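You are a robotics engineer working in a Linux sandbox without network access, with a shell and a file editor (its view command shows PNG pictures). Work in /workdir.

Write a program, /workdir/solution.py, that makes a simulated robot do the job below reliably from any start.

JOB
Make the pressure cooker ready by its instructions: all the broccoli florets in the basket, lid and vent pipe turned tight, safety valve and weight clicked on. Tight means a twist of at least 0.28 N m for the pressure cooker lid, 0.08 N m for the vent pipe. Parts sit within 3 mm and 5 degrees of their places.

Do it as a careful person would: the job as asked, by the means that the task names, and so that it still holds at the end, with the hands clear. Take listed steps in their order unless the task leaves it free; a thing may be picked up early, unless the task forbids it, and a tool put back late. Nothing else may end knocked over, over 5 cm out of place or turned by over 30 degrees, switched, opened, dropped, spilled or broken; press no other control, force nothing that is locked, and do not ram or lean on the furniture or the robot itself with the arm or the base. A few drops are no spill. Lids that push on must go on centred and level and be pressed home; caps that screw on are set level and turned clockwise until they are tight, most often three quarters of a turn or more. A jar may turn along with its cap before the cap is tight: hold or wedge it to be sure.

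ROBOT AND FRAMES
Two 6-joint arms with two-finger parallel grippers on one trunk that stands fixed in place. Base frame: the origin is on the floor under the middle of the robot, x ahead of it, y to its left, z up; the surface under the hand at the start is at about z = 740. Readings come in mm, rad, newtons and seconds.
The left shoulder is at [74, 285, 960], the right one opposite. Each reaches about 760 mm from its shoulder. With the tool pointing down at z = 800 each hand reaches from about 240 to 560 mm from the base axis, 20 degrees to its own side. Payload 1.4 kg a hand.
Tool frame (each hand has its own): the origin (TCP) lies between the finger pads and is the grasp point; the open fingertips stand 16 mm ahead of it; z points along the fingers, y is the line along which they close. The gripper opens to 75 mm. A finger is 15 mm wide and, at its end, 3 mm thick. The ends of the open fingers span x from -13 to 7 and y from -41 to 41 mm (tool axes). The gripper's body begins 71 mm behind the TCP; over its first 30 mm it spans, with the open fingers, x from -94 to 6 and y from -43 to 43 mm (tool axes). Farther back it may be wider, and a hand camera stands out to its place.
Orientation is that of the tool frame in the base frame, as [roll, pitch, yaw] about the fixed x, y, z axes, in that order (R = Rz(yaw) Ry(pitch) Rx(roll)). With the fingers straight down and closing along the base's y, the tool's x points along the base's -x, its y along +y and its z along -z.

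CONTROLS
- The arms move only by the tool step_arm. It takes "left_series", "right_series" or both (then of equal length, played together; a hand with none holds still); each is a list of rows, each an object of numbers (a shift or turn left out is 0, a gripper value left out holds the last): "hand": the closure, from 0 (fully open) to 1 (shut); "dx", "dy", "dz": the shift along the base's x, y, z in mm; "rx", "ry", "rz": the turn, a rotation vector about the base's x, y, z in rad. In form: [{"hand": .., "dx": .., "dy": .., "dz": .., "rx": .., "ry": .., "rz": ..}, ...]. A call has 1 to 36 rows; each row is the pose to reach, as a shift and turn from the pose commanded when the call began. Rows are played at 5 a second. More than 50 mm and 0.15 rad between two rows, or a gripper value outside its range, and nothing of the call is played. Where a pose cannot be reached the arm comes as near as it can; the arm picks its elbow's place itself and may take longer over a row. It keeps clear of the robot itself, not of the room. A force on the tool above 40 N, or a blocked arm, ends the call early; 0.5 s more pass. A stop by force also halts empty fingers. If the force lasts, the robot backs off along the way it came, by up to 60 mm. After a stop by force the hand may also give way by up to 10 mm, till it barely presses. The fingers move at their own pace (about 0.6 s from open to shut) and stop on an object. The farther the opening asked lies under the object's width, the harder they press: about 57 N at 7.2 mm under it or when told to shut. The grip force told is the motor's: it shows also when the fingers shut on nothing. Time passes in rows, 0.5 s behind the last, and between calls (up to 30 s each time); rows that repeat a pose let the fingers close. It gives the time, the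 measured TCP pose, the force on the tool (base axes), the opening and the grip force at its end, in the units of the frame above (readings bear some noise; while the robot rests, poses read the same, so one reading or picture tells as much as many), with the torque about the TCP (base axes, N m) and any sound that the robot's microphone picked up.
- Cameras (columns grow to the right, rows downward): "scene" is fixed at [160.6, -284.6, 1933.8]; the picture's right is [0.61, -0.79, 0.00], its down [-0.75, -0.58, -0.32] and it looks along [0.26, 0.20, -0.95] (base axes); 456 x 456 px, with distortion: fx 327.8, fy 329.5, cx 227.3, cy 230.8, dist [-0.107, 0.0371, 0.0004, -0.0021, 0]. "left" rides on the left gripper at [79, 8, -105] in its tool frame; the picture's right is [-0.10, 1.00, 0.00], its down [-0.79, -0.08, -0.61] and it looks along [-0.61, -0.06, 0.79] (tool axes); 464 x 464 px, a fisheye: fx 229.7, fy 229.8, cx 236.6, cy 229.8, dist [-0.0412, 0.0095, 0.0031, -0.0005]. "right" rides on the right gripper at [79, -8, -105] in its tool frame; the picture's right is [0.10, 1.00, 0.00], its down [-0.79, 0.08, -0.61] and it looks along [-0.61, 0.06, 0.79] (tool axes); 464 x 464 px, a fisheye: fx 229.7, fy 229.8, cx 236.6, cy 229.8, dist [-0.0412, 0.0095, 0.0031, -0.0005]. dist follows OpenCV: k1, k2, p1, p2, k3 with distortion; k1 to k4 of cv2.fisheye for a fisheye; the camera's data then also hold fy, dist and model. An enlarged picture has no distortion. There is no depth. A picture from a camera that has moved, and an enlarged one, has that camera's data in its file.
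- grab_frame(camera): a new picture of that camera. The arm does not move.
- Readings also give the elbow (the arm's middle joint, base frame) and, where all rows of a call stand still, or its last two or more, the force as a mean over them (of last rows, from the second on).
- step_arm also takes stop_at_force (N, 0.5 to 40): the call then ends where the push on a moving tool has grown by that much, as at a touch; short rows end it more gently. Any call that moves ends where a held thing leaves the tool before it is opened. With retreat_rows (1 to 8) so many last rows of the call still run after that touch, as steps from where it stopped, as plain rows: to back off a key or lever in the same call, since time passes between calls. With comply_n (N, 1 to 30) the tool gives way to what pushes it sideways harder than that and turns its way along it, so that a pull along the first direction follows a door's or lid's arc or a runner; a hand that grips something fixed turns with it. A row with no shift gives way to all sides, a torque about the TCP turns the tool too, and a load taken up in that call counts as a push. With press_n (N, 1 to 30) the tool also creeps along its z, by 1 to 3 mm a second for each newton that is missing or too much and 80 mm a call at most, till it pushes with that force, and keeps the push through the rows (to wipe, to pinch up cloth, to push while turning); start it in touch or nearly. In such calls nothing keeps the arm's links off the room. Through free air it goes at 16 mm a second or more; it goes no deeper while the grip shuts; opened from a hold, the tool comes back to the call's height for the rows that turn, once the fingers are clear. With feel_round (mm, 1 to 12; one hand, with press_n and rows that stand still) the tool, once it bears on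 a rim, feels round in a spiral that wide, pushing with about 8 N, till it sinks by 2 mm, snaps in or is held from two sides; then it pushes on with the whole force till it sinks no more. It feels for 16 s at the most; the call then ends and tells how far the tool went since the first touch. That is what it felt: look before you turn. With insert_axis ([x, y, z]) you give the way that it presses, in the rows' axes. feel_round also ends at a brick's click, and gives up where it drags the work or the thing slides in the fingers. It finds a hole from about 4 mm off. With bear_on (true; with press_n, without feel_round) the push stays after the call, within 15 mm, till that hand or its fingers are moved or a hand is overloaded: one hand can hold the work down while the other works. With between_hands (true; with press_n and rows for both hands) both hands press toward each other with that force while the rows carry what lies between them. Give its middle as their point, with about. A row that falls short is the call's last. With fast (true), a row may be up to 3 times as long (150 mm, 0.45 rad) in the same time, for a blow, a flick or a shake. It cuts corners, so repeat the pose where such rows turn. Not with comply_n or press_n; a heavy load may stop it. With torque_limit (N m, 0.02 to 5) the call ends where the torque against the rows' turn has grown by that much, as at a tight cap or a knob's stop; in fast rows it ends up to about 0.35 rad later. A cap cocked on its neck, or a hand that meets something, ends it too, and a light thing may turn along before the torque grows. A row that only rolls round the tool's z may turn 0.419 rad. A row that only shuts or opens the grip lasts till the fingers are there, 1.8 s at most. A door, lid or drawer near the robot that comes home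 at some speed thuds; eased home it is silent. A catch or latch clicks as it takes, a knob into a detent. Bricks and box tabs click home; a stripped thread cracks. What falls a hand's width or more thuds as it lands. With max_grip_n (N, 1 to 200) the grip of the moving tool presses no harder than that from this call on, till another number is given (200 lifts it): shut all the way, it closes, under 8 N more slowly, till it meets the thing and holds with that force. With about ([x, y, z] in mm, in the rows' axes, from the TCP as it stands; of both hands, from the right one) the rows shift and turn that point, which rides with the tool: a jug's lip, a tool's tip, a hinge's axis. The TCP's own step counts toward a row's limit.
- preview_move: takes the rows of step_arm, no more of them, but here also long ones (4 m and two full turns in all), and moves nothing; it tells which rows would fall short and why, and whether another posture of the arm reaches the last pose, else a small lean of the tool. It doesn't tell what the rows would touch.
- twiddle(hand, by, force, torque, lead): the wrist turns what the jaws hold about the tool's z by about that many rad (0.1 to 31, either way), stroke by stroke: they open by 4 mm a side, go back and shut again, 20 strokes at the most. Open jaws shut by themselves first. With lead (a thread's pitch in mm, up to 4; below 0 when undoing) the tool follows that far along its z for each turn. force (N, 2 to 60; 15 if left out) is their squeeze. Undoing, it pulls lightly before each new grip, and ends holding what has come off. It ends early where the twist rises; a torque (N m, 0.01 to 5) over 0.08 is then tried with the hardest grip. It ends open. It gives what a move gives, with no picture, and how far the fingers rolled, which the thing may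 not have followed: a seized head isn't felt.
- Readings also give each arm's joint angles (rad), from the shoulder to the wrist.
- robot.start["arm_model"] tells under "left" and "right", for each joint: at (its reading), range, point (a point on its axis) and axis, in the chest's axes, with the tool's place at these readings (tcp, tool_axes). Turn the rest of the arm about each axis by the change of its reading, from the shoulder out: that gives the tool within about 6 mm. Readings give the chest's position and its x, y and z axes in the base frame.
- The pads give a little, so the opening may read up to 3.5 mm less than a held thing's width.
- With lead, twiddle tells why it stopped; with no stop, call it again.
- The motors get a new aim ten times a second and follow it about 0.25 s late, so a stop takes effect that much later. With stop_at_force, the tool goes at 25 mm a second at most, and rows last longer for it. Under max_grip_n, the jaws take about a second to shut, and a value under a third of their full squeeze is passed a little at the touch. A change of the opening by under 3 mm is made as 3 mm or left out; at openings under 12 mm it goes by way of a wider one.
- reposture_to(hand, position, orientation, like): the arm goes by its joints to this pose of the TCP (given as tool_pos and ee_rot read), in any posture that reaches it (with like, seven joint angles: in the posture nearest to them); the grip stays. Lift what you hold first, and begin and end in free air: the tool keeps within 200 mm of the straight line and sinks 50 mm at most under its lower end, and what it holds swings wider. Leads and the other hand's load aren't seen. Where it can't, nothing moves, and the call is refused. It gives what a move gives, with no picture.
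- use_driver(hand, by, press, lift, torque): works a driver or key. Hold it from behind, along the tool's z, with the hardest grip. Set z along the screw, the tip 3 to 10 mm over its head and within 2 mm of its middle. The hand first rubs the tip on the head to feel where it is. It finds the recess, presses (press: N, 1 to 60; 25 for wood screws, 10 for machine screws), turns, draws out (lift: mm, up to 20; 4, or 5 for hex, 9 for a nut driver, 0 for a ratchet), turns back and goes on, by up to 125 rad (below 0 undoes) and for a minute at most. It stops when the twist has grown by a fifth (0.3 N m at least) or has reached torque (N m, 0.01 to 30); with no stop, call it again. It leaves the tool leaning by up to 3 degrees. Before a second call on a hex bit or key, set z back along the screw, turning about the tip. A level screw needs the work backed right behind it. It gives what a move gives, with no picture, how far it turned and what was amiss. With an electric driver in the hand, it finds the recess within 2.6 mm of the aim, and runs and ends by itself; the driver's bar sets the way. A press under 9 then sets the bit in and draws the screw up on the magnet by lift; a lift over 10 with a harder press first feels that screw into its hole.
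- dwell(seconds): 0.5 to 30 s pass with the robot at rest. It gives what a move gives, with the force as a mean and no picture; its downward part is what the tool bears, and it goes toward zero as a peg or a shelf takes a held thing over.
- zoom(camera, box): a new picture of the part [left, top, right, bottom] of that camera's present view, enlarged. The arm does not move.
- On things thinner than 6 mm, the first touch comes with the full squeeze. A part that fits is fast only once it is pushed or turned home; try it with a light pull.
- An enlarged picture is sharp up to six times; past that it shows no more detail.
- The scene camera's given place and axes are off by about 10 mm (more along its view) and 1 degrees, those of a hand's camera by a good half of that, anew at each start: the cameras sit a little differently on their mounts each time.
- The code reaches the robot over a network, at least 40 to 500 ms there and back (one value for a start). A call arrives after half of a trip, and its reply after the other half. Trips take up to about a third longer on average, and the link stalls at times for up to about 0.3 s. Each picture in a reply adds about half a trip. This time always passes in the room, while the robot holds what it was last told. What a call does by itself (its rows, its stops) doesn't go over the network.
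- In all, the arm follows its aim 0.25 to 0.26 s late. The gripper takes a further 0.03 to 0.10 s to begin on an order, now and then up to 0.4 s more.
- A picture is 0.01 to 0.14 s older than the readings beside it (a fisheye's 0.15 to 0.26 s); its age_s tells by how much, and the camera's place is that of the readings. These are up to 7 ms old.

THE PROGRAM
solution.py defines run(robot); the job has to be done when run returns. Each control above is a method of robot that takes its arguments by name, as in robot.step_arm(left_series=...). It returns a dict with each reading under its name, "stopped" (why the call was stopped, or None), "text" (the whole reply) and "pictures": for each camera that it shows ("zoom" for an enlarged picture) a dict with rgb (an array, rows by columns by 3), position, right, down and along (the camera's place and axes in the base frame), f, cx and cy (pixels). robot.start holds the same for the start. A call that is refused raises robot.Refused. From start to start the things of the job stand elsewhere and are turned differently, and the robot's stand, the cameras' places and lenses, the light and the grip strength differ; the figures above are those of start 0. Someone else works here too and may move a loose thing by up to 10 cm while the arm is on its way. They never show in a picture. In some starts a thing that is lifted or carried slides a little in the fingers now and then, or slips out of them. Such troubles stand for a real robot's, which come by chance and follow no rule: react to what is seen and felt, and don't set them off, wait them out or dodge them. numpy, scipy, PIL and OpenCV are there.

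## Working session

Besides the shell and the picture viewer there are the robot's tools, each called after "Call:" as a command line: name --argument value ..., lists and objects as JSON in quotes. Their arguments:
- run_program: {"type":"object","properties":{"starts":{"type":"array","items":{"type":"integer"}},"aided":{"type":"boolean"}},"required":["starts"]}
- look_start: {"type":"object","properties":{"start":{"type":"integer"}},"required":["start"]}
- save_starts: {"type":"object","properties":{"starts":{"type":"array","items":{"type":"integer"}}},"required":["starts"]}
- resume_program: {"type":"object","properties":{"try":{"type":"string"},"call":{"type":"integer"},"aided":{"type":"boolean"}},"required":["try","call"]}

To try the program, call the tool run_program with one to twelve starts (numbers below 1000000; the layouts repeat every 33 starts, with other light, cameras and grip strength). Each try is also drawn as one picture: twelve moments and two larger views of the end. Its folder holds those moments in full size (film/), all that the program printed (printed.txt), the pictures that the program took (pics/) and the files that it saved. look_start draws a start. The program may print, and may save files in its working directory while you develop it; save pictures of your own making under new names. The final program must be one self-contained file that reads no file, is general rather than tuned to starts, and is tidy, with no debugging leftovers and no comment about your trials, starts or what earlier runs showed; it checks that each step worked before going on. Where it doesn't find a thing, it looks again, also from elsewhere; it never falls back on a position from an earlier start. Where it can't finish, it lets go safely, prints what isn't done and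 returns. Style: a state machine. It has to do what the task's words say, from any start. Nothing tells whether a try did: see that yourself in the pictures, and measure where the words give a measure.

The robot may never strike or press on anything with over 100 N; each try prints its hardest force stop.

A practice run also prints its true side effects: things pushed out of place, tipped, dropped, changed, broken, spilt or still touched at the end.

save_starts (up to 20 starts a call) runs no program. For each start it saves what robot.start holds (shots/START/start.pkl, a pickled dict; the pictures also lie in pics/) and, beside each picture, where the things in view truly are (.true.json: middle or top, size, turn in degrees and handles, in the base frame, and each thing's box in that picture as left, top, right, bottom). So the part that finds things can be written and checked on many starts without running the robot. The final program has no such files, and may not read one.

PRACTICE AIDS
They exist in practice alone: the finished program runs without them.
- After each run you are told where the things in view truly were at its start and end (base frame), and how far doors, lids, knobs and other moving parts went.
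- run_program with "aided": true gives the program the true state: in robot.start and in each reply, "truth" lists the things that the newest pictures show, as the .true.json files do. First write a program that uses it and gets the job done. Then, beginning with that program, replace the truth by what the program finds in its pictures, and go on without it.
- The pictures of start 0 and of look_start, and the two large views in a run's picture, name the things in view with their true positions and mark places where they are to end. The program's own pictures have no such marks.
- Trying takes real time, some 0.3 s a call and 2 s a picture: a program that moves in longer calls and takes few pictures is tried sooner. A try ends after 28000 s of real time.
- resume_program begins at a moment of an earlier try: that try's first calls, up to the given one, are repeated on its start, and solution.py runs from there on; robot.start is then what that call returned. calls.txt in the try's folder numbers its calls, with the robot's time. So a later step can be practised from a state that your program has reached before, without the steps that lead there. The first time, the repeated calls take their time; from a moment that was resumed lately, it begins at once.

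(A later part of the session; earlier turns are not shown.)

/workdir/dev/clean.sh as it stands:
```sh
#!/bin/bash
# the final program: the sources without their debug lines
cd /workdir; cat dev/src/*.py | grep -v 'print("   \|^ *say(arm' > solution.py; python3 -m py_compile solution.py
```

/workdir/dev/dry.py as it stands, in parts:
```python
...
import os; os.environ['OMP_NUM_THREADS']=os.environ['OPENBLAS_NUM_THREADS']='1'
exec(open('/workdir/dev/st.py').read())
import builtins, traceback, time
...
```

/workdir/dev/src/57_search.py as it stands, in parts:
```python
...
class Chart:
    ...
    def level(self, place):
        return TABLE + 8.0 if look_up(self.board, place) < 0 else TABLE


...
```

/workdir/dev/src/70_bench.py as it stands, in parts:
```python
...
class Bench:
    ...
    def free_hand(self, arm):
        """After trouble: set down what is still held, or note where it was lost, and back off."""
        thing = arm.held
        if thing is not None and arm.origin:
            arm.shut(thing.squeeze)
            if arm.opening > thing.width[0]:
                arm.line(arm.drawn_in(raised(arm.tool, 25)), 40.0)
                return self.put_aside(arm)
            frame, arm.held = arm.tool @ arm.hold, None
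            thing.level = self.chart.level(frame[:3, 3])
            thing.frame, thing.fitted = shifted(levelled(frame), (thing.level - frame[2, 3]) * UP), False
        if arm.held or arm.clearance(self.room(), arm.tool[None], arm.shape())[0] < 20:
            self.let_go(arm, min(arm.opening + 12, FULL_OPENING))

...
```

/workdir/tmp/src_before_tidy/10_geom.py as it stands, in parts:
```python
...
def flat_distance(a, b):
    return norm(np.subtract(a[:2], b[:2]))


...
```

```bash
cd /workdir; sed -n 1,250p dev/src/45_things.py
```

```text
# ---------------------------------------------------------------- the things and how each is seen and held

SOLID = -1000.0
STEEL, WOOD, RUBBER = (-0.9, -0.24), (-0.3, 1.0), (-3.0, -0.75)
ALL_ROUND = rad(np.arange(0, 360, 10))


def grip(point, depth, lean, yaw=0.0):
    """The tool's pose when it pinches the point that far ahead of the TCP. Leaning forward raises its heel."""
    axes = tool_axes(rad(yaw), rad(lean))
    return pose(point - depth * axes[:, 2], axes)


def is_lying(frame):
    return tilt_of(frame) > rad(45)


class Thing:
    """A part, and where it was last seen. Its frame has the origin under its middle and z up.

    posts are upright tubes (x, y, inner and outer radius, top) that stand for it in planning.
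    Its edges are fitted about the point at the pivot's height. The fingers open to "opening" to take it and to
    "release" to let go, and read a "width" while they hold it.
    """
    name, radius, top, pivot = "", 0.0, 0.0, 0.0
    width, opening, release, squeeze = (0.0, 0.0), FULL_OPENING, FULL_OPENING, 60.0
    leans, speed = (0, 10, -10, 20, -20, 30, -30, 38, 45), 50.0
    symmetry = ALL_ROUND
    small, bands, edges, seated_edges = False, None, None, None
    least_score, tilting, swinging, rocking = 0.4, 0.02, 0.06, 0.0

    def __init__(self):
        self.frame, self.level, self.mark, self.fitted = None, TABLE, object(), False
        self.wound, self.clicked, self.stuck, self.not_at = 0.0, False, 0, []

    @property
    def place(self):
        return self.frame[:3, 3]

    @property
    def middle(self):
        return apply(self.frame, self.pivot * UP)

    @property
    def plumb(self):
        """Its frame, set upright about its middle unless it lies on its side."""
        if is_lying(self.frame):
            return self.frame
        return turned(self.frame, turn_onto(self.frame[:3, 2], UP), self.middle)

    @property
    def bottom(self):
        """The height of what it rests on."""
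        return self.place[2]

    @property
    def sunk(self):
        """How far a small thing seems to lie below its level, which is the arm's error in height."""
        return self.small * np.clip(self.level - self.bottom, -4, 4)

    def posts(self):
        return [(0, 0, SOLID, self.radius, self.top)]

    def obstacles(self):
        posts = np.array(self.posts(), float)
        posts[:, :2] = apply(self.frame, posts[:, :3] * [1, 1, 0])[:, :2]
        posts[:, 4] += self.place[2]
        return posts

    def balls(self):
        """Balls in the thing's frame that stand for it while it is carried."""
        if self.small:
            return np.array([[0, 0, self.top / 2, max(self.radius, self.top / 2), 0]])
        middles = np.vstack([circle(self.radius - 5, 5, 24), circle(self.radius / 2, 5, 8)])
        return np.column_stack([middles, np.tile([5.0, 0.0], (len(middles), 1))])

    def hull(self, margin=0.0):
        return apply(self.frame, turned_body([(self.radius + margin, 0), (self.radius + margin, self.top)], count=16))

    def solids(self):
        """Convex bodies that cover what the thing hides."""
        return [self.hull(2.0)]

    def grips(self):
        """Grips in the thing's frame, what speaks against each, and what against using it to put the thing in place."""
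        return [(self.grip(lean), 0.0, self.unfitness(lean)) for lean in self.leans]

    def unfitness(self, lean):
        return 0.0

    def stances(self, frame):
        """The frames that a thing in this frame might as well have."""
        return spun(frame, self.symmetry)

    def motion_since(self, before):
        """How the thing has moved from that frame. A round thing's turn about its own axis does not count."""
        frame = self.frame
        if self.symmetry is ALL_ROUND:
            frame = pose(self.place, levelled(before, frame[:3, 2])[:3, :3])
        return frame @ inverse(before)

    def rests(self, spot):
        """The frames in which the thing may be set down on a spot."""
        return spun(spot, np.arange(0, 2 * np.pi / len(self.symmetry) - 0.01, rad(40)))

    def tip(self, grip):
        """The tilt from which it is left to rock back onto its foot, which spares that grip some of its lean."""
        angle = self.rocking * (grip[2, 2] > -np.cos(rad(25)))
        return pose(self.radius * np.sin(angle) * UP, turn(angle * unit(np.cross(UP, grip[:3, 2]))))

    def find_turn(self, views, frame):
        return frame

    def measure(self, view, spread, seated=False):
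        """The thing's frame by that picture, if it is within about that spread of where it was."""
        freedom = leeway(spread, min(spread / 2, 3 + spread / 4), min(self.tilting, 0.02) if seated else self.tilting)
        found = fit(view, seated and self.seated_edges or self.edges, self.plumb, freedom, spread, self.pivot)
        if found.score > self.least_score + 0.8 * max(0.3 - found.seen, 0) and found.seen > 0.12:
            return found.frame


def turn_by_contrast(views, frame, angles, inside, outside, colour):
    """The frame turned to where the points inside differ most from those outside in that colour."""
    frames, gains = spun(frame, angles), np.zeros(len(angles))
    for view in views:
        pixels = [view.project(np.array([apply(one, points) for one in frames])) for points in (inside, outside)]
        change = np.sum((view.sample(view.sharp, pixels[1]) - view.sample(view.sharp, pixels[0])) * colour, -1)
        gains += np.mean(np.clip(change, -0.3, 1.0) * view.shows(pixels[0]) * view.shows(pixels[1]), 1)
    return frames[np.argmax(ndimage.gaussian_filter1d(gains, 2, mode="wrap"))]


class Pot(Thing):
    name, radius, top, pivot = "pot", 92.0, 114.0, 112.0
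    width, opening, release = (11.0, 24.0), 42.0, 42.0
    tilting = 0.01
    bands = [(55, 112, *STEEL)]
    edges = staticmethod(pot_edges)

    def posts(self):
        return [(0, 0, 77, 92, 114)] + [(x, y, SOLID, 16, 87) for x in (-107, 107) for y in (-11, 11)]

    def hull(self, margin=0.0):
        handles = [(x, y, z) for x in (-124 - margin, 124 + margin) for y in (-26, 26) for z in (68, 88)]
        return np.vstack([super().hull(margin), apply(self.frame, handles)])

    def grips(self):
        brim = np.array([0, 84.5, 109])
        return [(turned(grip(brim, 2, lean, yaw), turn([rad(-skew), 0, 0]), brim), skew / 5, 0.0)
                for lean in (0, 15, 30) for yaw in (0, 180) for skew in (0, 10, 20, 30, 38)]

    def find_turn(self, views, frame):
        frames = spun(frame, rad(np.arange(-90, 90, 4)))
        fits = [[fit(view, handle_edges, one, leeway(2, 1, 0.005, 0.03)) for view in views] for one in frames]
        return frames[np.argmax([sum(found.score * found.seen ** 0.5 for found in some) for some in fits])]


class Trivet(Thing):
    name, radius, top, pivot = "trivet", 73.0, 25.0, 23.0
    width, opening, release = (0.8, 6.5), 20.0, 14.0
    symmetry = rad([0, 120, 240])
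    bands = [(45, 23, *WOOD), (85, 23, *WOOD), (70.5, 23, -0.75, 0.2)]
    edges, seated_edges = staticmethod(trivet_edges), staticmethod(seated_trivet_edges)

    def posts(self):
        return [(0, 0, SOLID, 11, 25), (0, 0, 68, 73, 25)]

    def solids(self):
        return []

    def grips(self):
        inward = [(grip([-26, 0, 21], 7, lean), 0.0, 0.0 if 0 < lean < 20 else np.inf)
                  for lean in (10, 16, 4, 25, 35, 45, 52, -15)]
        return inward + [(grip([-40, 0, 21], 7, lean, 180), 2.0, np.inf) for lean in (0, 15, 30, 45)]

    def find_turn(self, views, frame):
        spokes = spun(np.eye(4), self.symmetry)
        inside, outside = (np.vstack([apply(spoke, [(-out, side, 24) for out in range(18, 62, 4) for side in sides])
                                      for spoke in spokes]) for sides in ((0, 0), (-7, 7)))
        return turn_by_contrast(views, frame, rad(np.arange(-60, 60, 1.0)), inside, outside, GREY)

    def measure(self, view, spread, seated=False):
        frame = super().measure(view, spread, seated)
        return frame if frame is None else self.find_turn([view], frame)


class Basket(Thing):
    name, radius, top, pivot = "basket", 73.0, 74.0, 40.0
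    width, opening, release = (13.0, 22.0), 42.0, 32.0
    leans = Thing.leans + (52, 58, 64)
    bands = [(50, 40, *STEEL), (85, 40, *WOOD)]
    edges, seated_edges = staticmethod(basket_edges), staticmethod(seated_basket_edges)

    def posts(self):
        return [(0, 0, SOLID, 10, 74), (0, 0, 66, 73, 40)]

    def grip(self, lean):
        return grip([0, 0, 65], 5, lean)

    def unfitness(self, lean):
        return np.inf if lean > 45 else 0.0

    def solids(self):
        profiles = [(75, 0), (75, 41)], [(11, 40), (11, 76)]
        return [apply(self.frame, turned_body(profile, count=24)) for profile in profiles]


class Ring(Thing):
    name, radius, top, pivot = "ring", 87.0, 9.0, 4.5
    width, opening, release, squeeze = (3.0, 12.0), 26.0, 17.0, 25.0
    tilting = 0.06
    bands = [(83.5, 4.5, *RUBBER)]
    edges = staticmethod(ring_edges)

    def posts(self):
        return [(0, 0, 80, 87, 9)]

    def solids(self):
        hoops = np.stack([apply(self.frame, circle(radius, height, 36))
                          for radius in (78, 89) for height in (-1, 10)], 1)
        return np.concatenate([hoops, np.roll(hoops, 1, 0)], 1)

    def grips(self):
        return [(grip([0, 83.5, 4.5], 13.5 + lean / 15, lean, yaw), lean / 8, np.inf if lean > 30 else 0.0)
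                for lean in (0, 15, 30, 38, 46) for yaw in (0, 180)]


class Lid(Thing):
    name, radius, top, pivot = "lid", 98.0, 58.0, 14.0
    width, opening, release = (36.0, 49.0), 66.0, 60.0
    leans = (0, 10, -10, 20, 30, 38, 45, 52)
    bands = [(60, 24, *STEEL), (110, 14, *WOOD)]
    edges = staticmethod(lid_edges)

    def posts(self):
        return [(0, 0, SOLID, 23, 58), (0, 0, SOLID, 76, 25), (0, 0, SOLID, 98, 16)]

    def solids(self):
        return [apply(self.frame, turned_body([(radius + 2, 0), (radius + 2, top + 1)], count=24))
                for _, _, _, radius, top in self.posts()]

    def grip(self, lean):
        return grip([0, 0, 47], 3, lean)

    def unfitness(self, lean):
        """A hand that leans sees little of the pot past the lid, and sags the more."""
        return 0.6 * max(lean - 10, 0) + 15.0 * (lean > 30)

    def find_turn(self, views, frame):
```

```bash
cd /workdir; cat dev/src/57_search.py
```

```text
# ---------------------------------------------------------------- searching the table

CELL = 3.0
GRID = np.stack(np.meshgrid(np.arange(130, 1000, CELL), np.arange(-750, 870, CELL), indexing="ij"), -1)


def plan_view(view, height):
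    """The picture laid onto a level plane, and where it shows that plane well."""
    points = np.dstack([GRID, np.full(GRID.shape[:2], height)])
    pixels = view.project(points)
    steep = np.linalg.norm(points - view.eye, axis=-1) < 2.6 * (view.eye[2] - height)
    return view.sample(view.sharp, pixels), view.shows(pixels) & steep


def tints(logs):
    """Red over green, green over blue, and green, as logarithms."""
    return logs @ np.array([[1, 0, 0], [-1, 1, 1], [0, -1, 0]], np.float32)


def table_tint(views):
    """The colour of the wood, which is the reddest wide surface before the robot."""
    samples = []
    for view in views:
        image, shown = plan_view(view, TABLE)
        samples.append(tints(image[shown & (np.abs(GRID - [520, 60]) < [200, 450]).all(2)]))
    samples = np.vstack(samples)
    return np.median(samples[samples[:, 0] > np.percentile(samples[:, 0], 90) - 0.14], 0)


def circle_places(view, radius, height, count=4):
    """Where the picture shows circles of about that radius at about that height."""
    image, shown = plan_view(view, height)
    slope = cv2.Sobel(image, cv2.CV_32F, 0, 1) + 1j * cv2.Sobel(image, cv2.CV_32F, 1, 0)
    slope = (slope * slope).sum(2) / ((np.abs(slope) ** 2).sum(2) + 1.0) * shown
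    steps = np.arange(-int(1.2 * radius / CELL), int(1.2 * radius / CELL) + 1) * CELL
    offsets, votes = steps[:, None] + 1j * steps, 0
    for scale in (0.93, 1.0, 1.07):
        band = np.exp(-0.5 * ((np.abs(offsets) - scale * radius) / 3) ** 2)
        kernel = band / band.sum() * np.exp(2j * np.angle(offsets))
        votes = np.maximum(votes, sum(cv2.filter2D(part(slope), -1, part(kernel), borderType=cv2.BORDER_CONSTANT)
                                      for part in (np.real, np.imag)))
    tops = (votes == ndimage.maximum_filter(votes, 15)) & (votes > 0.2)
    return GRID[tops][np.argsort(-votes[tops])[:count]]


def coloured_right(view, frame, bands):
    """Whether circles round the thing's middle are as warm in colour, beside the table's, as they should be."""
    for radius, height, least, most in bands:
        pixels = view.project(apply(frame, circle(radius, height)))
        warmth = (tints(view.sample(view.sharp, pixels)) - view.arm.table_tint)[view.shows(pixels), :2].sum(1)
        if len(warmth) and np.mean((warmth > least) & (warmth < most)) < 0.5:
            return False
    return True


def best_cluster(votes, width):
    """Of (place, merit, ...) tuples, those around the place that has most merit near it."""
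    def near(vote):
        return [other for other in votes if flat_distance(vote[0], other[0]) < width]
    return max((near(vote) for vote in votes), key=lambda group: sum(one[1] for one in group), default=[])


def round_sightings(thing, views, level, others=()):
    """Fits of a big round thing, clear of the others, that agree with each other, as (place, merit, view, fit)."""
    votes = []
    for view in views:
        for x, y in circle_places(view, thing.radius - 2, level + thing.pivot):
            if any(flat_distance((x, y), other.place) < 0.6 * (thing.radius + other.radius) for other in others):
                continue
            found = fit(view, thing.edges, pose([x, y, level]), leeway(18, 18, 0.05), 12, thing.pivot)
            if found.seen > 0.45 and found.score > 0.48 and coloured_right(view, found.frame, thing.bands):
                merit = (found.score - 0.35) * np.exp(-0.5 * ((found.place[2] - level) / 30) ** 2)
                votes.append((found.place, merit, view, found))
    return best_cluster(votes, 55)


def hidden_by(view, things, margin=4.0):
    """The picture's pixels that those things cover."""
    return view.covered([thing.hull(margin) for thing in things if thing.frame is not None])


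def blobs(view, thing, height, hidden=False):
    """Patches of the thing's colour and size, as (place at that height, pixels)."""
    blur = 0.8 if view.fisheye is not None else 2.0
    mask = thing.coloured(tints(view.logs(blur)) - view.arm.table_tint) & (view.clear > 0) & ~np.asarray(hidden)
    count, labels = cv2.connectedComponents(cv2.morphologyEx(mask.astype(np.uint8), cv2.MORPH_CLOSE, np.ones((3, 3))))
    found = []
    for label in 1 + np.flatnonzero(np.bincount(labels.ravel(), minlength=count)[1:] >= 12):
        pixels = np.argwhere(labels == label)[:, ::-1].astype(float)
        middle = pixels.mean(0)
        ray, right, down = view.rays(middle + [[0, 0], [1, 0], [0, 1]])
        place = view.on_level(middle, height)
        area = len(pixels) * norm(np.cross(right - ray, down - ray)) * norm(place - view.eye) ** 2
        narrow, wide = np.linalg.eigvalsh(np.cov(pixels.T) + np.eye(2) / 12)
        compact = wide < 12 * narrow and len(pixels) > 7 * np.sqrt(narrow * wide)
        if ray[2] < -0.15 and compact and thing.area[0] < area < thing.area[1]:
            found.append((place, pixels))
    return found


def small_sightings(thing, views, covers, chart):
    """Places on the table where a small thing seems to be, the likeliest first."""
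    votes = []
    for view in views:
        for place, _ in blobs(view, thing, TABLE + 3 + thing.pivot, hidden_by(view, covers)):
            if chart.on_table(place, -8) and norm(place - view.eye) < 750:
                votes.append((place, (350 / max(norm(place - view.eye), 250)) ** 2))
    places = []
    while votes:
        group = best_cluster(votes, 22)
        places.append(np.average([vote[0] for vote in group], 0, [vote[1] for vote in group]))
        votes = [vote for vote in votes if flat_distance(vote[0], places[-1]) > 35]
    return places


def distance_map(mask):
    """The distance from the marked cells in mm, negative inside them."""
    if not mask.any():
        return np.full(mask.shape, 1000.0)
    return CELL * (ndimage.distance_transform_edt(~mask) - ndimage.distance_transform_edt(mask))


def look_up(chart, points):
    cells = np.round((np.asarray(points)[..., :2] - GRID[0, 0]) / CELL).astype(int)
    return chart[np.clip(cells[..., 0], 0, chart.shape[0] - 1), np.clip(cells[..., 1], 0, chart.shape[1] - 1)]


def opened(mask, cells):
    return cv2.morphologyEx(mask.astype(np.uint8), cv2.MORPH_OPEN, np.ones((cells, cells))) > 0


class Chart:
    """The table without the job's parts: its edges, the prep board, other low things and the instruction card."""

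    def __init__(self, views, things, drying_place):
        layers = []
        for view in views:
            image, shown = plan_view(view, TABLE + 3)
            pixels = view.project(np.dstack([GRID, np.full(shown.shape, TABLE + 3)]))
            pixels = np.clip(np.round(pixels), 0, view.size - 1).astype(int)
            shown &= ~hidden_by(view, things, 6)[pixels[..., 1], pixels[..., 0]]
            layers.append(np.ma.array(tints(image) - view.arm.table_tint, mask=np.dstack([~shown] * 3)))
        red, green, light = np.moveaxis(np.ma.median(np.ma.stack(layers), 0).filled(0.0), 2, 0)
        grey, yellow = red + green < -0.2, green - red + 0.25 * light > 0.21
        wood = ~grey & ~yellow
        x, y = GRID[:, 0, 0], GRID[0, :, 1]
        share = ndimage.uniform_filter1d(wood[:, (y > -300) & (y < 500)].mean(1), 3)
        self.front = x[np.flatnonzero((share < 0.35) & (x < 420)).max(initial=0)] + CELL
        near = (x > self.front + 5) & (x < self.front + 250)
        self.right = y[np.argmax(ndimage.gaussian_filter1d(np.median((red + green)[near], 0), 2, order=1) * (y < -380))]
        share = ndimage.uniform_filter1d(wood[(x > self.front + 5) & (x < self.front + 330)].mean(0), 3)
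        self.left = y[np.flatnonzero((share < 0.2) & (y > 480)).min(initial=len(y) - 1)] - CELL
        self.inside = np.min([GRID[..., 0] - self.front, GRID[..., 1] - self.right, self.left - GRID[..., 1]], 0)

        board = np.zeros(wood.shape, np.uint8)
        cream = opened((red < -0.14) & (light > 0.5) & (self.inside > 0) & (GRID[..., 0] < self.front + 280), 3)
        count, labels = cv2.connectedComponents(cv2.dilate(cream.astype(np.uint8), np.ones((9, 9))))
        if count > 1:
            cells = np.argwhere(cream & (labels == np.argmax(np.bincount(labels[cream]))))[:, ::-1]
            cv2.fillConvexPoly(board, np.round(cv2.boxPoints(cv2.minAreaRect(cells))).astype(np.int32), 1)
        self.board = distance_map(board > 0)
        other = (self.inside > 6) & (self.board > 7)
        self.card = distance_map(opened(grey & other & (GRID[..., 0] > self.front + 280), 15))
        _, labels = cv2.connectedComponents(opened(yellow & other & (red > -0.25), 4).astype(np.uint8))
        low = (labels > 0) & (np.bincount(labels.ravel())[labels] * CELL ** 2 > 800)
        self.low = distance_map(low | (np.linalg.norm(GRID - drying_place[:2], axis=2) < 100))

    def on_table(self, place, margin):
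        return look_up(self.inside, place) > margin and look_up(self.card, place) > margin

    def level(self, place):
        return TABLE + 8.0 if look_up(self.board, place) < 0 else TABLE


NO_POSTS = np.zeros((0, 5))
BODY_FRONT, BODY_TOP, BODY_BERTH = 147.0, 905.0, 29.0


class Room:
    """All that a hand and its load have to keep clear of."""

    def __init__(self, chart, posts):
        self.chart, self.posts = chart, np.vstack([NO_POSTS, *posts])

    def clearance(self, centres, sizes):
        """For each bunch of balls, with their radii and allowances, the least distance from the room."""
        height, (radii, allowances) = centres[..., 2], sizes.T

        def apart(beside, above):
            return np.hypot(np.maximum(beside, 0), np.maximum(above, 0)) + np.minimum(np.maximum(beside, above), 0)

        body = apart(centres[..., 0] - BODY_FRONT, height - BODY_TOP) - np.maximum(BODY_BERTH - radii, 0)
        least = np.minimum(height - TABLE + allowances, body)
        for x, y, inner, outer, top in self.posts:
            close = np.hypot(centres[..., 0, 0] - x, centres[..., 0, 1] - y) < outer + 320
            out = np.hypot(centres[close, :, 0] - x, centres[close, :, 1] - y)
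            distance = apart(np.maximum(out - outer, inner - out), height[close] - top)
            least[close] = np.minimum(least[close], distance + allowances)
        if self.chart is not None:
            least = np.minimum(least, centres[..., 1] - self.chart.right)
            for layer, top in ((self.chart.board, 8), (self.chart.low, 12), (self.chart.card, 275)):
                least = np.minimum(least, apart(look_up(layer, centres), height - TABLE - top) + allowances)
        return np.min(least - radii, -1)
```

```bash
cd /workdir; cat > tmp/ed.py <<'E'
import sys; sys.path.insert(0,'/workdir/dev'); from sub import *
sub('70_bench',"""            thing.level = self.chart.level(frame[:3, 3])
            thing.frame, thing.fitted = shifted""","""            fell_back = flat_distance(frame[:3, 3], arm.origin[0][:3, 3]) < 20
            thing.level = arm.origin[1] if fell_back else self.chart.level(frame[:3, 3])
            thing.frame, thing.fitted = shifted""")
E
python3 tmp/ed.py; cat dev/st.py | head -20; timeout 570 python3 dev/dry.py - 1 > tmp/dry_out.txt 2>&1; cat tmp/dry_out.txt
```

```text
# offline: job=state('027_start9/state_148_put_florets')
exec(open('/workdir/dev/ld.py').read())
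class _U(pickle.Unpickler):
    def persistent_load(self,k): return None if k=='robot' else globals()[k]
def state(path):
    job,_,_=_U(open(glob.glob('/workdir/runs/'+path+'*')[0],'rb')).load(); return job
Thing.stuck=0; Thing.not_at=[]
3 0 Done. {'the left arm finds no clear way.': 1}
10 0 Done. {'the left arm finds no clear way.': 2}
11 0 Done. {'there is no way to take the safety valve.': 1, 'there is no way to take the weight.': 1}
22 of 22 mean moves 195.0909090909091 layouts [1, 2, 3, 4, 5, 9, 10, 11, 12, 13, 14, 15, 16, 17, 18, 19, 20, 21, 22, 25, 28, 30]
```

```bash
cd /workdir; for f in 3_0 10_0 11_0; do echo == $f; grep -B4 -A3 "Trouble: the.*no " tmp/dry/$f.txt | cut -c1-150; done
```

```text
== 3_0
SLIP safety valve [407.74 514.26 740.  ]
Trouble: the left arm was stopped: slip.
   plan safety valve [407.74 514.26 740.  ] left 18.1 lean 36 [337. 222. 748.]
   route merit -18.003513278614605 [ 3.51 25.  ] [339.46 215.25 796.89]
Trouble: the left arm finds no clear way.
   plan safety valve [436. 555. 740.] left 1.0 lean 0 None
   plan weight [ 393.24 -226.33  740.  ] right 11.6 lean 0 [319. -75. 740.]
   plan weight [319. -75. 740.] left 1.6 lean 0 None
== 10_0
Trouble: the left arm was stopped: slip.
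   plan safety valve [288.99 398.2  749.  ] left 27.5 lean 0 [380.07 616.07 749.  ]
   plan safety valve [380.07 616.07 749.  ] left 16.5 lean 48 [274.  87. 748.]
   route merit -21.80723159542286 [29. 25.] [282.92  90.25 796.17]
Trouble: the left arm finds no clear way.
   plan safety valve [380.07 616.07 749.  ] left 16.5 lean 48 [274.  42. 748.]
   route merit -23.867762652026045 [29. 25.] [282.92  45.25 796.17]
Trouble: the left arm finds no clear way.
   plan safety valve [380.07 616.07 749.  ] left 16.9 lean 48 [274.  42. 748.]
   plan safety valve [274.  42. 748.] left 0.0 lean 0 None
   plan weight [ 333.68 -319.08  740.  ] right 13.2 lean 0 [265. -75. 740.]
== 11_0
   plan safety valve [515.95 456.38 740.  ] left 1.5 lean 0 None
SLIP safety valve [515.15 380.95 749.  ]
Trouble: the left arm was stopped: slip.
   plan safety valve [515.15 380.95 749.  ] None
Trouble: there is no way to take the safety valve.
   way [424. 264.] 365.96509396389155 []
   shadow safety valve 1.3307864229998292 5.843961847802835
   plan safety valve [515.15 380.95 749.  ] left 18.6 lean 48 [436.  60. 748.]
--
   plan weight [436.  15. 748.] left 2.2 lean 0 None
SLIP weight [410.44 155.17 763.  ]
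Trouble: the left arm was stopped: slip.
   plan weight [410.44 155.17 763.  ] None
Trouble: there is no way to take the weight.
   way [424. 300.] 364.2000137287202 []
   shadow weight 0.5398527825939015 7.124838965455022
   plan weight [410.44 155.17 763.  ] None
```

```bash
cd /workdir; dev/clean.sh; python3 -m py_compile solution.py && wc solution.py; grep -n 'print(\|say(' solution.py; cp solution.py keep/clean_v2.py; rm -rf keep/src_v2; cp -r dev/src keep/src_v2
```

```text
  2667  15697 131594 solution.py
2652:        print("Not done: " + ", ".join(STEPS[step] for step in self.undone) if self.undone else "Done.")
2661:            print("Trouble: %s." % trouble)
```

Call:
run_program --starts '[100,101,102,103,104,105,106,107,108,109,110]'

```text
start 100: the program ran to its end; ended at 1167 s after 586 calls; force stops 0; side effects: none; picture: runs/048_start100/film.png
truly, at the start (base frame, mm): pressure cooker pot middle [620.0, 10.0, 797.0], turned -90.0 degrees; steamer trivet middle [479.0, 215.0, 752.0], turned -69.0 degrees; steamer basket middle [485.0, -190.0, 777.0], turned -90.0 degrees; broccoli floret middle [430.0, 85.0, 768.0], turned -90.0 degrees; broccoli floret middle [430.0, 10.0, 769.0], turned -90.0 degrees; broccoli floret middle [423.0, -71.0, 768.0], turned -18.0 degrees; sealing ring middle [658.0, -318.0, 759.0], turned -89.0 degrees; pressure cooker lid middle [740.0, 280.0, 769.0], turned -162.0 degrees; safety valve middle [466.0, 430.0, 750.0], turned -24.0 degrees; vent pipe middle [486.0, -396.0, 748.0], turned 150.0 degrees; pressure weight middle [431.0, -359.0, 756.0], turned -26.0 degrees; valve holder middle [460.0, 360.0, 744.0], turned -90.0 degrees
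truly, at the end (base frame, mm): pressure cooker pot middle [427.0, 256.0, 797.0], turned -6.0 degrees; pressure cooker lid middle [427.0, 256.0, 874.0], turned -75.0 degrees; safety valve middle [413.0, 306.0, 882.0], turned 3.0 degrees; vent pipe middle [441.0, 206.0, 888.0], turned 131.0 degrees; pressure weight middle [441.0, 206.0, 903.0], turned 86.0 degrees
Done.

start 101: the program ran to its end; ended at 1128 s after 600 calls; force stops 0; side effects: none; picture: runs/048_start101/film.png
truly, at the start (base frame, mm): pressure cooker pot middle [629.0, 102.0, 797.0], turned -87.0 degrees; steamer trivet middle [443.0, 353.0, 752.0], turned -79.0 degrees; steamer basket middle [404.0, -78.0, 777.0], turned -93.0 degrees; broccoli floret middle [380.0, 235.0, 768.0], turned -90.0 degrees; broccoli floret middle [380.0, 160.0, 769.0], turned -90.0 degrees; broccoli floret middle [380.0, 85.0, 768.0], turned -90.0 degrees; sealing ring middle [628.0, -197.0, 759.0], turned -92.0 degrees; pressure cooker lid middle [745.0, 379.0, 769.0], turned -98.0 degrees; safety valve middle [362.0, 582.0, 750.0], turned -175.0 degrees; vent pipe middle [361.0, -196.0, 748.0], turned -21.0 degrees; pressure weight middle [448.0, -274.0, 756.0], turned 107.0 degrees; valve holder middle [410.0, 510.0, 744.0], turned -90.0 degrees; cream prep board middle [385.0, 160.0, 744.0], turned -90.0 degrees
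truly, at the end (base frame, mm): pressure cooker pot middle [413.0, 394.0, 797.0], turned -162.0 degrees; pressure cooker lid middle [413.0, 394.0, 874.0], turned 85.0 degrees; safety valve middle [408.0, 342.0, 882.0], turned 111.0 degrees; vent pipe middle [418.0, 446.0, 887.0], turned -92.0 degrees; pressure weight middle [418.0, 446.0, 903.0], turned -82.0 degrees; cream prep board middle [385.0, 160.0, 744.0], turned -90.0 degrees
Trouble: the left arm was stopped: stopped in row 5 (left hand): the held thing left the tool; the commanded pose is now the measured one.
Done.

start 102: the program ran to its end; ended at 1139 s after 542 calls; force stops 0; side effects: none; picture: runs/048_start102/film.png
truly, at the start (base frame, mm): pressure cooker pot middle [520.0, 160.0, 797.0], turned -90.0 degrees; steamer trivet middle [417.0, 362.0, 752.0], turned -73.0 degrees; steamer basket middle [362.0, -50.0, 777.0], turned -89.0 degrees; broccoli floret middle [330.0, 235.0, 768.0], turned -90.0 degrees; broccoli floret middle [330.0, 160.0, 769.0], turned -90.0 degrees; broccoli floret middle [313.0, 81.0, 768.0], turned -159.0 degrees; sealing ring middle [557.0, -228.0, 759.0], turned -83.0 degrees; pressure cooker lid middle [668.0, 444.0, 769.0], turned -66.0 degrees; safety valve middle [494.0, 583.0, 750.0], turned 83.0 degrees; vent pipe middle [505.0, -37.0, 748.0], turned -71.0 degrees; pressure weight middle [388.0, -223.0, 756.0], turned 3.0 degrees; cream prep board middle [335.0, 160.0, 744.0], turned -90.0 degrees; valve holder middle [360.0, 510.0, 744.0], turned -90.0 degrees; long drying board middle [557.0, -228.0, 747.0], turned -83.0 degrees
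truly, at the end (base frame, mm): pressure cooker pot middle [410.0, 391.0, 797.0], turned -155.0 degrees; pressure cooker lid middle [410.0, 391.0, 874.0], turned 112.0 degrees; safety valve middle [429.0, 343.0, 882.0], turned -83.0 degrees; vent pipe middle [390.0, 440.0, 887.0], turned 57.0 degrees; pressure weight middle [390.0, 440.0, 903.0], turned 172.0 degrees; long drying board middle [557.0, -229.0, 747.0], turned -83.0 degrees; cream prep board middle [335.0, 160.0, 744.0], turned -90.0 degrees
Trouble: the left arm was stopped: stopped in row 4 (left hand): the held thing left the tool; the commanded pose is now the measured one.
Done.

start 103: the program ran to its end; ended at 1044 s after 581 calls; force stops 0; side effects: none; picture: runs/048_start103/film.png
truly, at the start (base frame, mm): pressure cooker pot middle [520.0, 60.0, 797.0], turned -90.0 degrees; steamer trivet middle [377.0, 272.0, 752.0], turned -78.0 degrees; steamer basket middle [373.0, -147.0, 777.0], turned -89.0 degrees; broccoli floret middle [330.0, 135.0, 768.0], turned -90.0 degrees; broccoli floret middle [276.0, 70.0, 764.0], turned 106.0 degrees; broccoli floret middle [345.0, -25.0, 768.0], turned -169.0 degrees; sealing ring middle [586.0, -204.0, 759.0], turned -75.0 degrees; pressure cooker lid middle [720.0, 348.0, 769.0], turned 140.0 degrees; safety valve middle [522.0, 322.0, 750.0], turned 68.0 degrees; vent pipe middle [405.0, -336.0, 748.0], turned -108.0 degrees; pressure weight middle [353.0, -319.0, 756.0], turned 45.0 degrees; valve holder middle [360.0, 410.0, 744.0], turned -90.0 degrees; cream prep board middle [335.0, 60.0, 744.0], turned -90.0 degrees; long drying board middle [586.0, -204.0, 747.0], turned -75.0 degrees
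truly, at the end (base frame, mm): pressure cooker pot middle [417.0, 295.0, 797.0], turned -175.0 degrees; pressure cooker lid middle [417.0, 295.0, 874.0], turned 45.0 degrees; safety valve middle [380.0, 258.0, 882.0], turned 148.0 degrees; vent pipe middle [454.0, 331.0, 888.0], turned 98.0 degrees; pressure weight middle [454.0, 331.0, 903.0], turned 38.0 degrees; valve holder middle [360.0, 410.0, 744.0], turned -90.0 degrees
Trouble: the left arm was stopped: it fell short by 15 mm.
Done.

start 104: the program ran to its end; ended at 994 s after 557 calls; force stops 0; side effects: none; picture: runs/048_start104/film.png
truly, at the start (base frame, mm): pressure cooker pot middle [562.0, 63.0, 797.0], turned -93.0 degrees; steamer trivet middle [380.0, 260.0, 752.0], turned -70.0 degrees; steamer basket middle [385.0, -140.0, 777.0], turned -90.0 degrees; broccoli floret middle [330.0, 135.0, 768.0], turned -90.0 degrees; broccoli floret middle [330.0, 60.0, 769.0], turned -90.0 degrees; broccoli floret middle [300.0, -15.0, 767.0], turned -26.0 degrees; sealing ring middle [518.0, -307.0, 759.0], turned -98.0 degrees; pressure cooker lid middle [540.0, 392.0, 769.0], turned -47.0 degrees; safety valve middle [313.0, 466.0, 750.0], turned 87.0 degrees; vent pipe middle [360.0, -265.0, 748.0], turned 21.0 degrees; pressure weight middle [343.0, -316.0, 756.0], turned -169.0 degrees; valve holder middle [360.0, 410.0, 744.0], turned -90.0 degrees; cream prep board middle [335.0, 60.0, 744.0], turned -90.0 degrees; long drying board middle [518.0, -307.0, 747.0], turned -98.0 degrees
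truly, at the end (base frame, mm): pressure cooker pot middle [431.0, 288.0, 797.0], turned -175.0 degrees; pressure cooker lid middle [431.0, 288.0, 874.0], turned 71.0 degrees; safety valve middle [414.0, 239.0, 882.0], turned 10.0 degrees; vent pipe middle [448.0, 337.0, 887.0], turned -68.0 degrees; pressure weight middle [448.0, 337.0, 903.0], turned -48.0 degrees; valve holder middle [360.0, 410.0, 744.0], turned -90.0 degrees; long drying board middle [518.0, -307.0, 747.0], turned -98.0 degrees
Done.

start 105: the program ran to its end; ended at 1148 s after 569 calls; force stops 0; side effects: none; picture: runs/048_start105/film.png
truly, at the start (base frame, mm): pressure cooker pot middle [626.0, 8.0, 797.0], turned -95.0 degrees; steamer trivet middle [469.0, 339.0, 752.0], turned -180.0 degrees; steamer basket middle [435.0, -90.0, 777.0], turned -90.0 degrees; broccoli floret middle [379.0, 182.0, 768.0], turned -76.0 degrees; broccoli floret middle [398.0, 109.0, 769.0], turned -76.0 degrees; broccoli floret middle [416.0, 37.0, 768.0], turned -76.0 degrees; sealing ring middle [567.0, -273.0, 759.0], turned -105.0 degrees; pressure cooker lid middle [754.0, 295.0, 769.0], turned -107.0 degrees; safety valve middle [580.0, 349.0, 750.0], turned 143.0 degrees; vent pipe middle [390.0, -226.0, 748.0], turned 68.0 degrees; pressure weight middle [419.0, -361.0, 756.0], turned 45.0 degrees; valve holder middle [410.0, 460.0, 744.0], turned -90.0 degrees; cream prep board middle [402.0, 111.0, 744.0], turned -76.0 degrees; long drying board middle [567.0, -273.0, 747.0], turned -105.0 degrees
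truly, at the end (base frame, mm): pressure cooker pot middle [432.0, 349.0, 797.0], turned -165.0 degrees; pressure cooker lid middle [432.0, 349.0, 874.0], turned 50.0 degrees; safety valve middle [399.0, 309.0, 882.0], turned 173.0 degrees; pressure weight middle [466.0, 388.0, 903.0], turned -103.0 degrees; long drying board middle [568.0, -274.0, 747.0], turned -105.0 degrees
Trouble: the left arm was stopped: stopped in row 5 (left hand): the held thing left the tool; the commanded pose is now the measured one.
Done.

start 106: the program ran to its end; ended at 1380 s after 736 calls; force stops 0; side effects: none; picture: runs/048_start106/film.png
truly, at the start (base frame, mm): pressure cooker pot middle [620.0, 160.0, 797.0], turned -90.0 degrees; steamer trivet middle [508.0, 383.0, 752.0], turned -85.0 degrees; steamer basket middle [485.0, -40.0, 777.0], turned -90.0 degrees; broccoli floret middle [430.0, 235.0, 768.0], turned -90.0 degrees; broccoli floret middle [430.0, 160.0, 769.0], turned -90.0 degrees; broccoli floret middle [412.0, 84.0, 768.0], turned -36.0 degrees; sealing ring middle [574.0, -219.0, 759.0], turned -84.0 degrees; pressure cooker lid middle [665.0, 478.0, 769.0], turned -56.0 degrees; safety valve middle [398.0, 560.0, 750.0], turned -125.0 degrees; vent pipe middle [420.0, -239.0, 748.0], turned -170.0 degrees; pressure weight middle [378.0, -192.0, 756.0], turned -21.0 degrees; cream prep board middle [435.0, 160.0, 744.0], turned -90.0 degrees; valve holder middle [460.0, 510.0, 744.0], turned -90.0 degrees; long drying board middle [574.0, -219.0, 747.0], turned -84.0 degrees
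truly, at the end (base frame, mm): pressure cooker pot middle [423.0, 407.0, 797.0], turned -154.0 degrees; pressure cooker lid middle [423.0, 407.0, 874.0], turned -3.0 degrees; safety valve middle [372.0, 410.0, 882.0], turned -142.0 degrees; vent pipe middle [475.0, 405.0, 887.0], turned 80.0 degrees; pressure weight middle [475.0, 405.0, 903.0], turned -88.0 degrees; valve holder middle [460.0, 510.0, 744.0], turned -90.0 degrees; long drying board middle [574.0, -219.0, 747.0], turned -84.0 degrees
Trouble: the lid is not where it was.
Done.

start 107: the program ran to its end; ended at 989 s after 595 calls; force stops 0; side effects: none; picture: runs/048_start107/film.png
truly, at the start (base frame, mm): pressure cooker pot middle [520.0, 10.0, 797.0], turned -90.0 degrees; steamer trivet middle [389.0, 207.0, 752.0], turned -74.0 degrees; steamer basket middle [431.0, -194.0, 777.0], turned -88.0 degrees; broccoli floret middle [330.0, 85.0, 768.0], turned -90.0 degrees; broccoli floret middle [329.0, 0.0, 769.0], turned 171.0 degrees; broccoli floret middle [330.0, -65.0, 768.0], turned -90.0 degrees; sealing ring middle [537.0, -376.0, 759.0], turned -93.0 degrees; pressure cooker lid middle [646.0, 339.0, 769.0], turned 67.0 degrees; safety valve middle [371.0, 356.0, 751.0], turned -68.0 degrees; vent pipe middle [395.0, -352.0, 748.0], turned -13.0 degrees; pressure weight middle [321.0, -392.0, 756.0], turned -96.0 degrees; cream prep board middle [335.0, 10.0, 744.0], turned -90.0 degrees; valve holder middle [371.0, 356.0, 744.0], turned -68.0 degrees; long drying board middle [537.0, -376.0, 747.0], turned -93.0 degrees
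truly, at the end (base frame, mm): pressure cooker pot middle [373.0, 246.0, 797.0], turned -3.0 degrees; pressure cooker lid middle [373.0, 246.0, 874.0], turned -46.0 degrees; safety valve middle [337.0, 284.0, 882.0], turned -106.0 degrees; vent pipe middle [410.0, 209.0, 887.0], turned -102.0 degrees; pressure weight middle [410.0, 209.0, 903.0], turned -39.0 degrees; valve holder middle [370.0, 356.0, 744.0], turned -68.0 degrees; long drying board middle [537.0, -376.0, 747.0], turned -93.0 degrees
Trouble: the pot is not where it was.
Trouble: the floret did not get to its seat.
Trouble: the left arm finds no clear way.
Done.

start 108: the program ran to its end; ended at 1125 s after 532 calls; force stops 0; side effects: none; picture: runs/048_start108/film.png
truly, at the start (base frame, mm): pressure cooker pot middle [570.0, 10.0, 797.0], turned -90.0 degrees; steamer trivet middle [430.0, 210.0, 752.0], turned -70.0 degrees; steamer basket middle [435.0, -190.0, 777.0], turned -90.0 degrees; broccoli floret middle [365.0, 79.0, 768.0], turned -90.0 degrees; broccoli floret middle [365.0, 4.0, 769.0], turned -90.0 degrees; broccoli floret middle [365.0, -71.0, 768.0], turned -90.0 degrees; sealing ring middle [587.0, -361.0, 759.0], turned -89.0 degrees; pressure cooker lid middle [671.0, 343.0, 769.0], turned -40.0 degrees; safety valve middle [351.0, 377.0, 750.0], turned -7.0 degrees; vent pipe middle [397.0, -333.0, 748.0], turned -175.0 degrees; pressure weight middle [449.0, -391.0, 756.0], turned -154.0 degrees; cream prep board middle [370.0, 4.0, 744.0], turned -90.0 degrees; long drying board middle [587.0, -361.0, 747.0], turned -89.0 degrees; valve holder middle [410.0, 360.0, 744.0], turned -90.0 degrees
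truly, at the end (base frame, mm): pressure cooker pot middle [418.0, 244.0, 797.0], turned -4.0 degrees; pressure cooker lid middle [418.0, 244.0, 874.0], turned -127.0 degrees; safety valve middle [449.0, 286.0, 882.0], turned 10.0 degrees; vent pipe middle [387.0, 203.0, 888.0], turned 168.0 degrees; pressure weight middle [387.0, 203.0, 903.0], turned -39.0 degrees
Done.

start 109: the program ran to its end; ended at 920 s after 539 calls; force stops 0; side effects: none; picture: runs/048_start109/film.png
truly, at the start (base frame, mm): pressure cooker pot middle [478.0, 98.0, 797.0], turned 178.0 degrees; steamer trivet middle [325.0, 311.0, 752.0], turned -71.0 degrees; steamer basket middle [297.0, -121.0, 777.0], turned -94.0 degrees; broccoli floret middle [271.0, 182.0, 768.0], turned -90.0 degrees; broccoli floret middle [272.0, 107.0, 769.0], turned -90.0 degrees; broccoli floret middle [272.0, 32.0, 768.0], turned -90.0 degrees; sealing ring middle [513.0, -219.0, 759.0], turned -76.0 degrees; pressure cooker lid middle [543.0, 340.0, 769.0], turned -70.0 degrees; safety valve middle [227.0, 453.0, 750.0], turned -38.0 degrees; vent pipe middle [338.0, -234.0, 748.0], turned -5.0 degrees; pressure weight middle [333.0, -318.0, 756.0], turned -5.0 degrees; cream prep board middle [276.0, 107.0, 744.0], turned -90.0 degrees; long drying board middle [513.0, -219.0, 747.0], turned -76.0 degrees; valve holder middle [310.0, 460.0, 744.0], turned -90.0 degrees
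truly, at the end (base frame, mm): pressure cooker pot middle [428.0, 290.0, 797.0], turned -180.0 degrees; pressure cooker lid middle [428.0, 290.0, 874.0], turned -160.0 degrees; safety valve middle [476.0, 308.0, 882.0], turned -33.0 degrees; vent pipe middle [379.0, 272.0, 887.0], turned -97.0 degrees; pressure weight middle [379.0, 272.0, 903.0], turned 155.0 degrees; valve holder middle [310.0, 460.0, 744.0], turned -90.0 degrees; long drying board middle [513.0, -219.0, 747.0], turned -76.0 degrees; cream prep board middle [276.0, 107.0, 744.0], turned -90.0 degrees
Done.

start 110: the program ran to its end; ended at 972 s after 505 calls; force stops 0; side effects: none; picture: runs/048_start110/film.png
truly, at the start (base frame, mm): pressure cooker pot middle [620.0, 60.0, 797.0], turned -90.0 degrees; steamer trivet middle [554.0, 275.0, 752.0], turned -93.0 degrees; steamer basket middle [474.0, -146.0, 777.0], turned -90.0 degrees; broccoli floret middle [430.0, 135.0, 768.0], turned -90.0 degrees; broccoli floret middle [430.0, 60.0, 769.0], turned -90.0 degrees; broccoli floret middle [430.0, -15.0, 768.0], turned -90.0 degrees; sealing ring middle [653.0, -333.0, 759.0], turned -84.0 degrees; pressure cooker lid middle [790.0, 476.0, 769.0], turned 52.0 degrees; safety valve middle [513.0, 461.0, 750.0], turned 28.0 degrees; vent pipe middle [445.0, -260.0, 748.0], turned 116.0 degrees; pressure weight middle [456.0, -341.0, 756.0], turned -167.0 degrees; valve holder middle [460.0, 410.0, 744.0], turned -90.0 degrees
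truly, at the end (base frame, mm): pressure cooker pot middle [419.0, 292.0, 797.0], turned -172.0 degrees; steamer basket middle [419.0, 293.0, 808.0], turned -43.0 degrees; broccoli floret middle [435.0, 257.0, 794.0], turned 24.0 degrees; broccoli floret middle [427.0, 332.0, 795.0], turned 179.0 degrees; broccoli floret middle [380.0, 289.0, 794.0], turned -77.0 degrees; sealing ring middle [418.0, 293.0, 854.0], turned 101.0 degrees; pressure cooker lid middle [811.0, 482.0, 769.0], turned 52.0 degrees; vent pipe middle [445.0, -260.0, 748.0], turned 116.0 degrees; pressure weight middle [456.0, -341.0, 756.0], turned -167.0 degrees
Trouble: the lid does not come within reach.
Trouble: the lid does not come within reach.
Trouble: the lid does not come within reach.
Trouble: the lid does not come within reach.
Trouble: the lid is out of reach.
Trouble: the lid is out of reach.
Trouble: the lid is out of reach.
Trouble: the lid is out of reach.
Trouble: the lid is out of reach.
Trouble: the lid is out of reach.
Trouble: the lid is out of reach.
Trouble: the lid is out of reach.
Not done: lid on the pot, lid turned tight, vent pipe turned tight, safety valve clicked on, weight clicked on
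```

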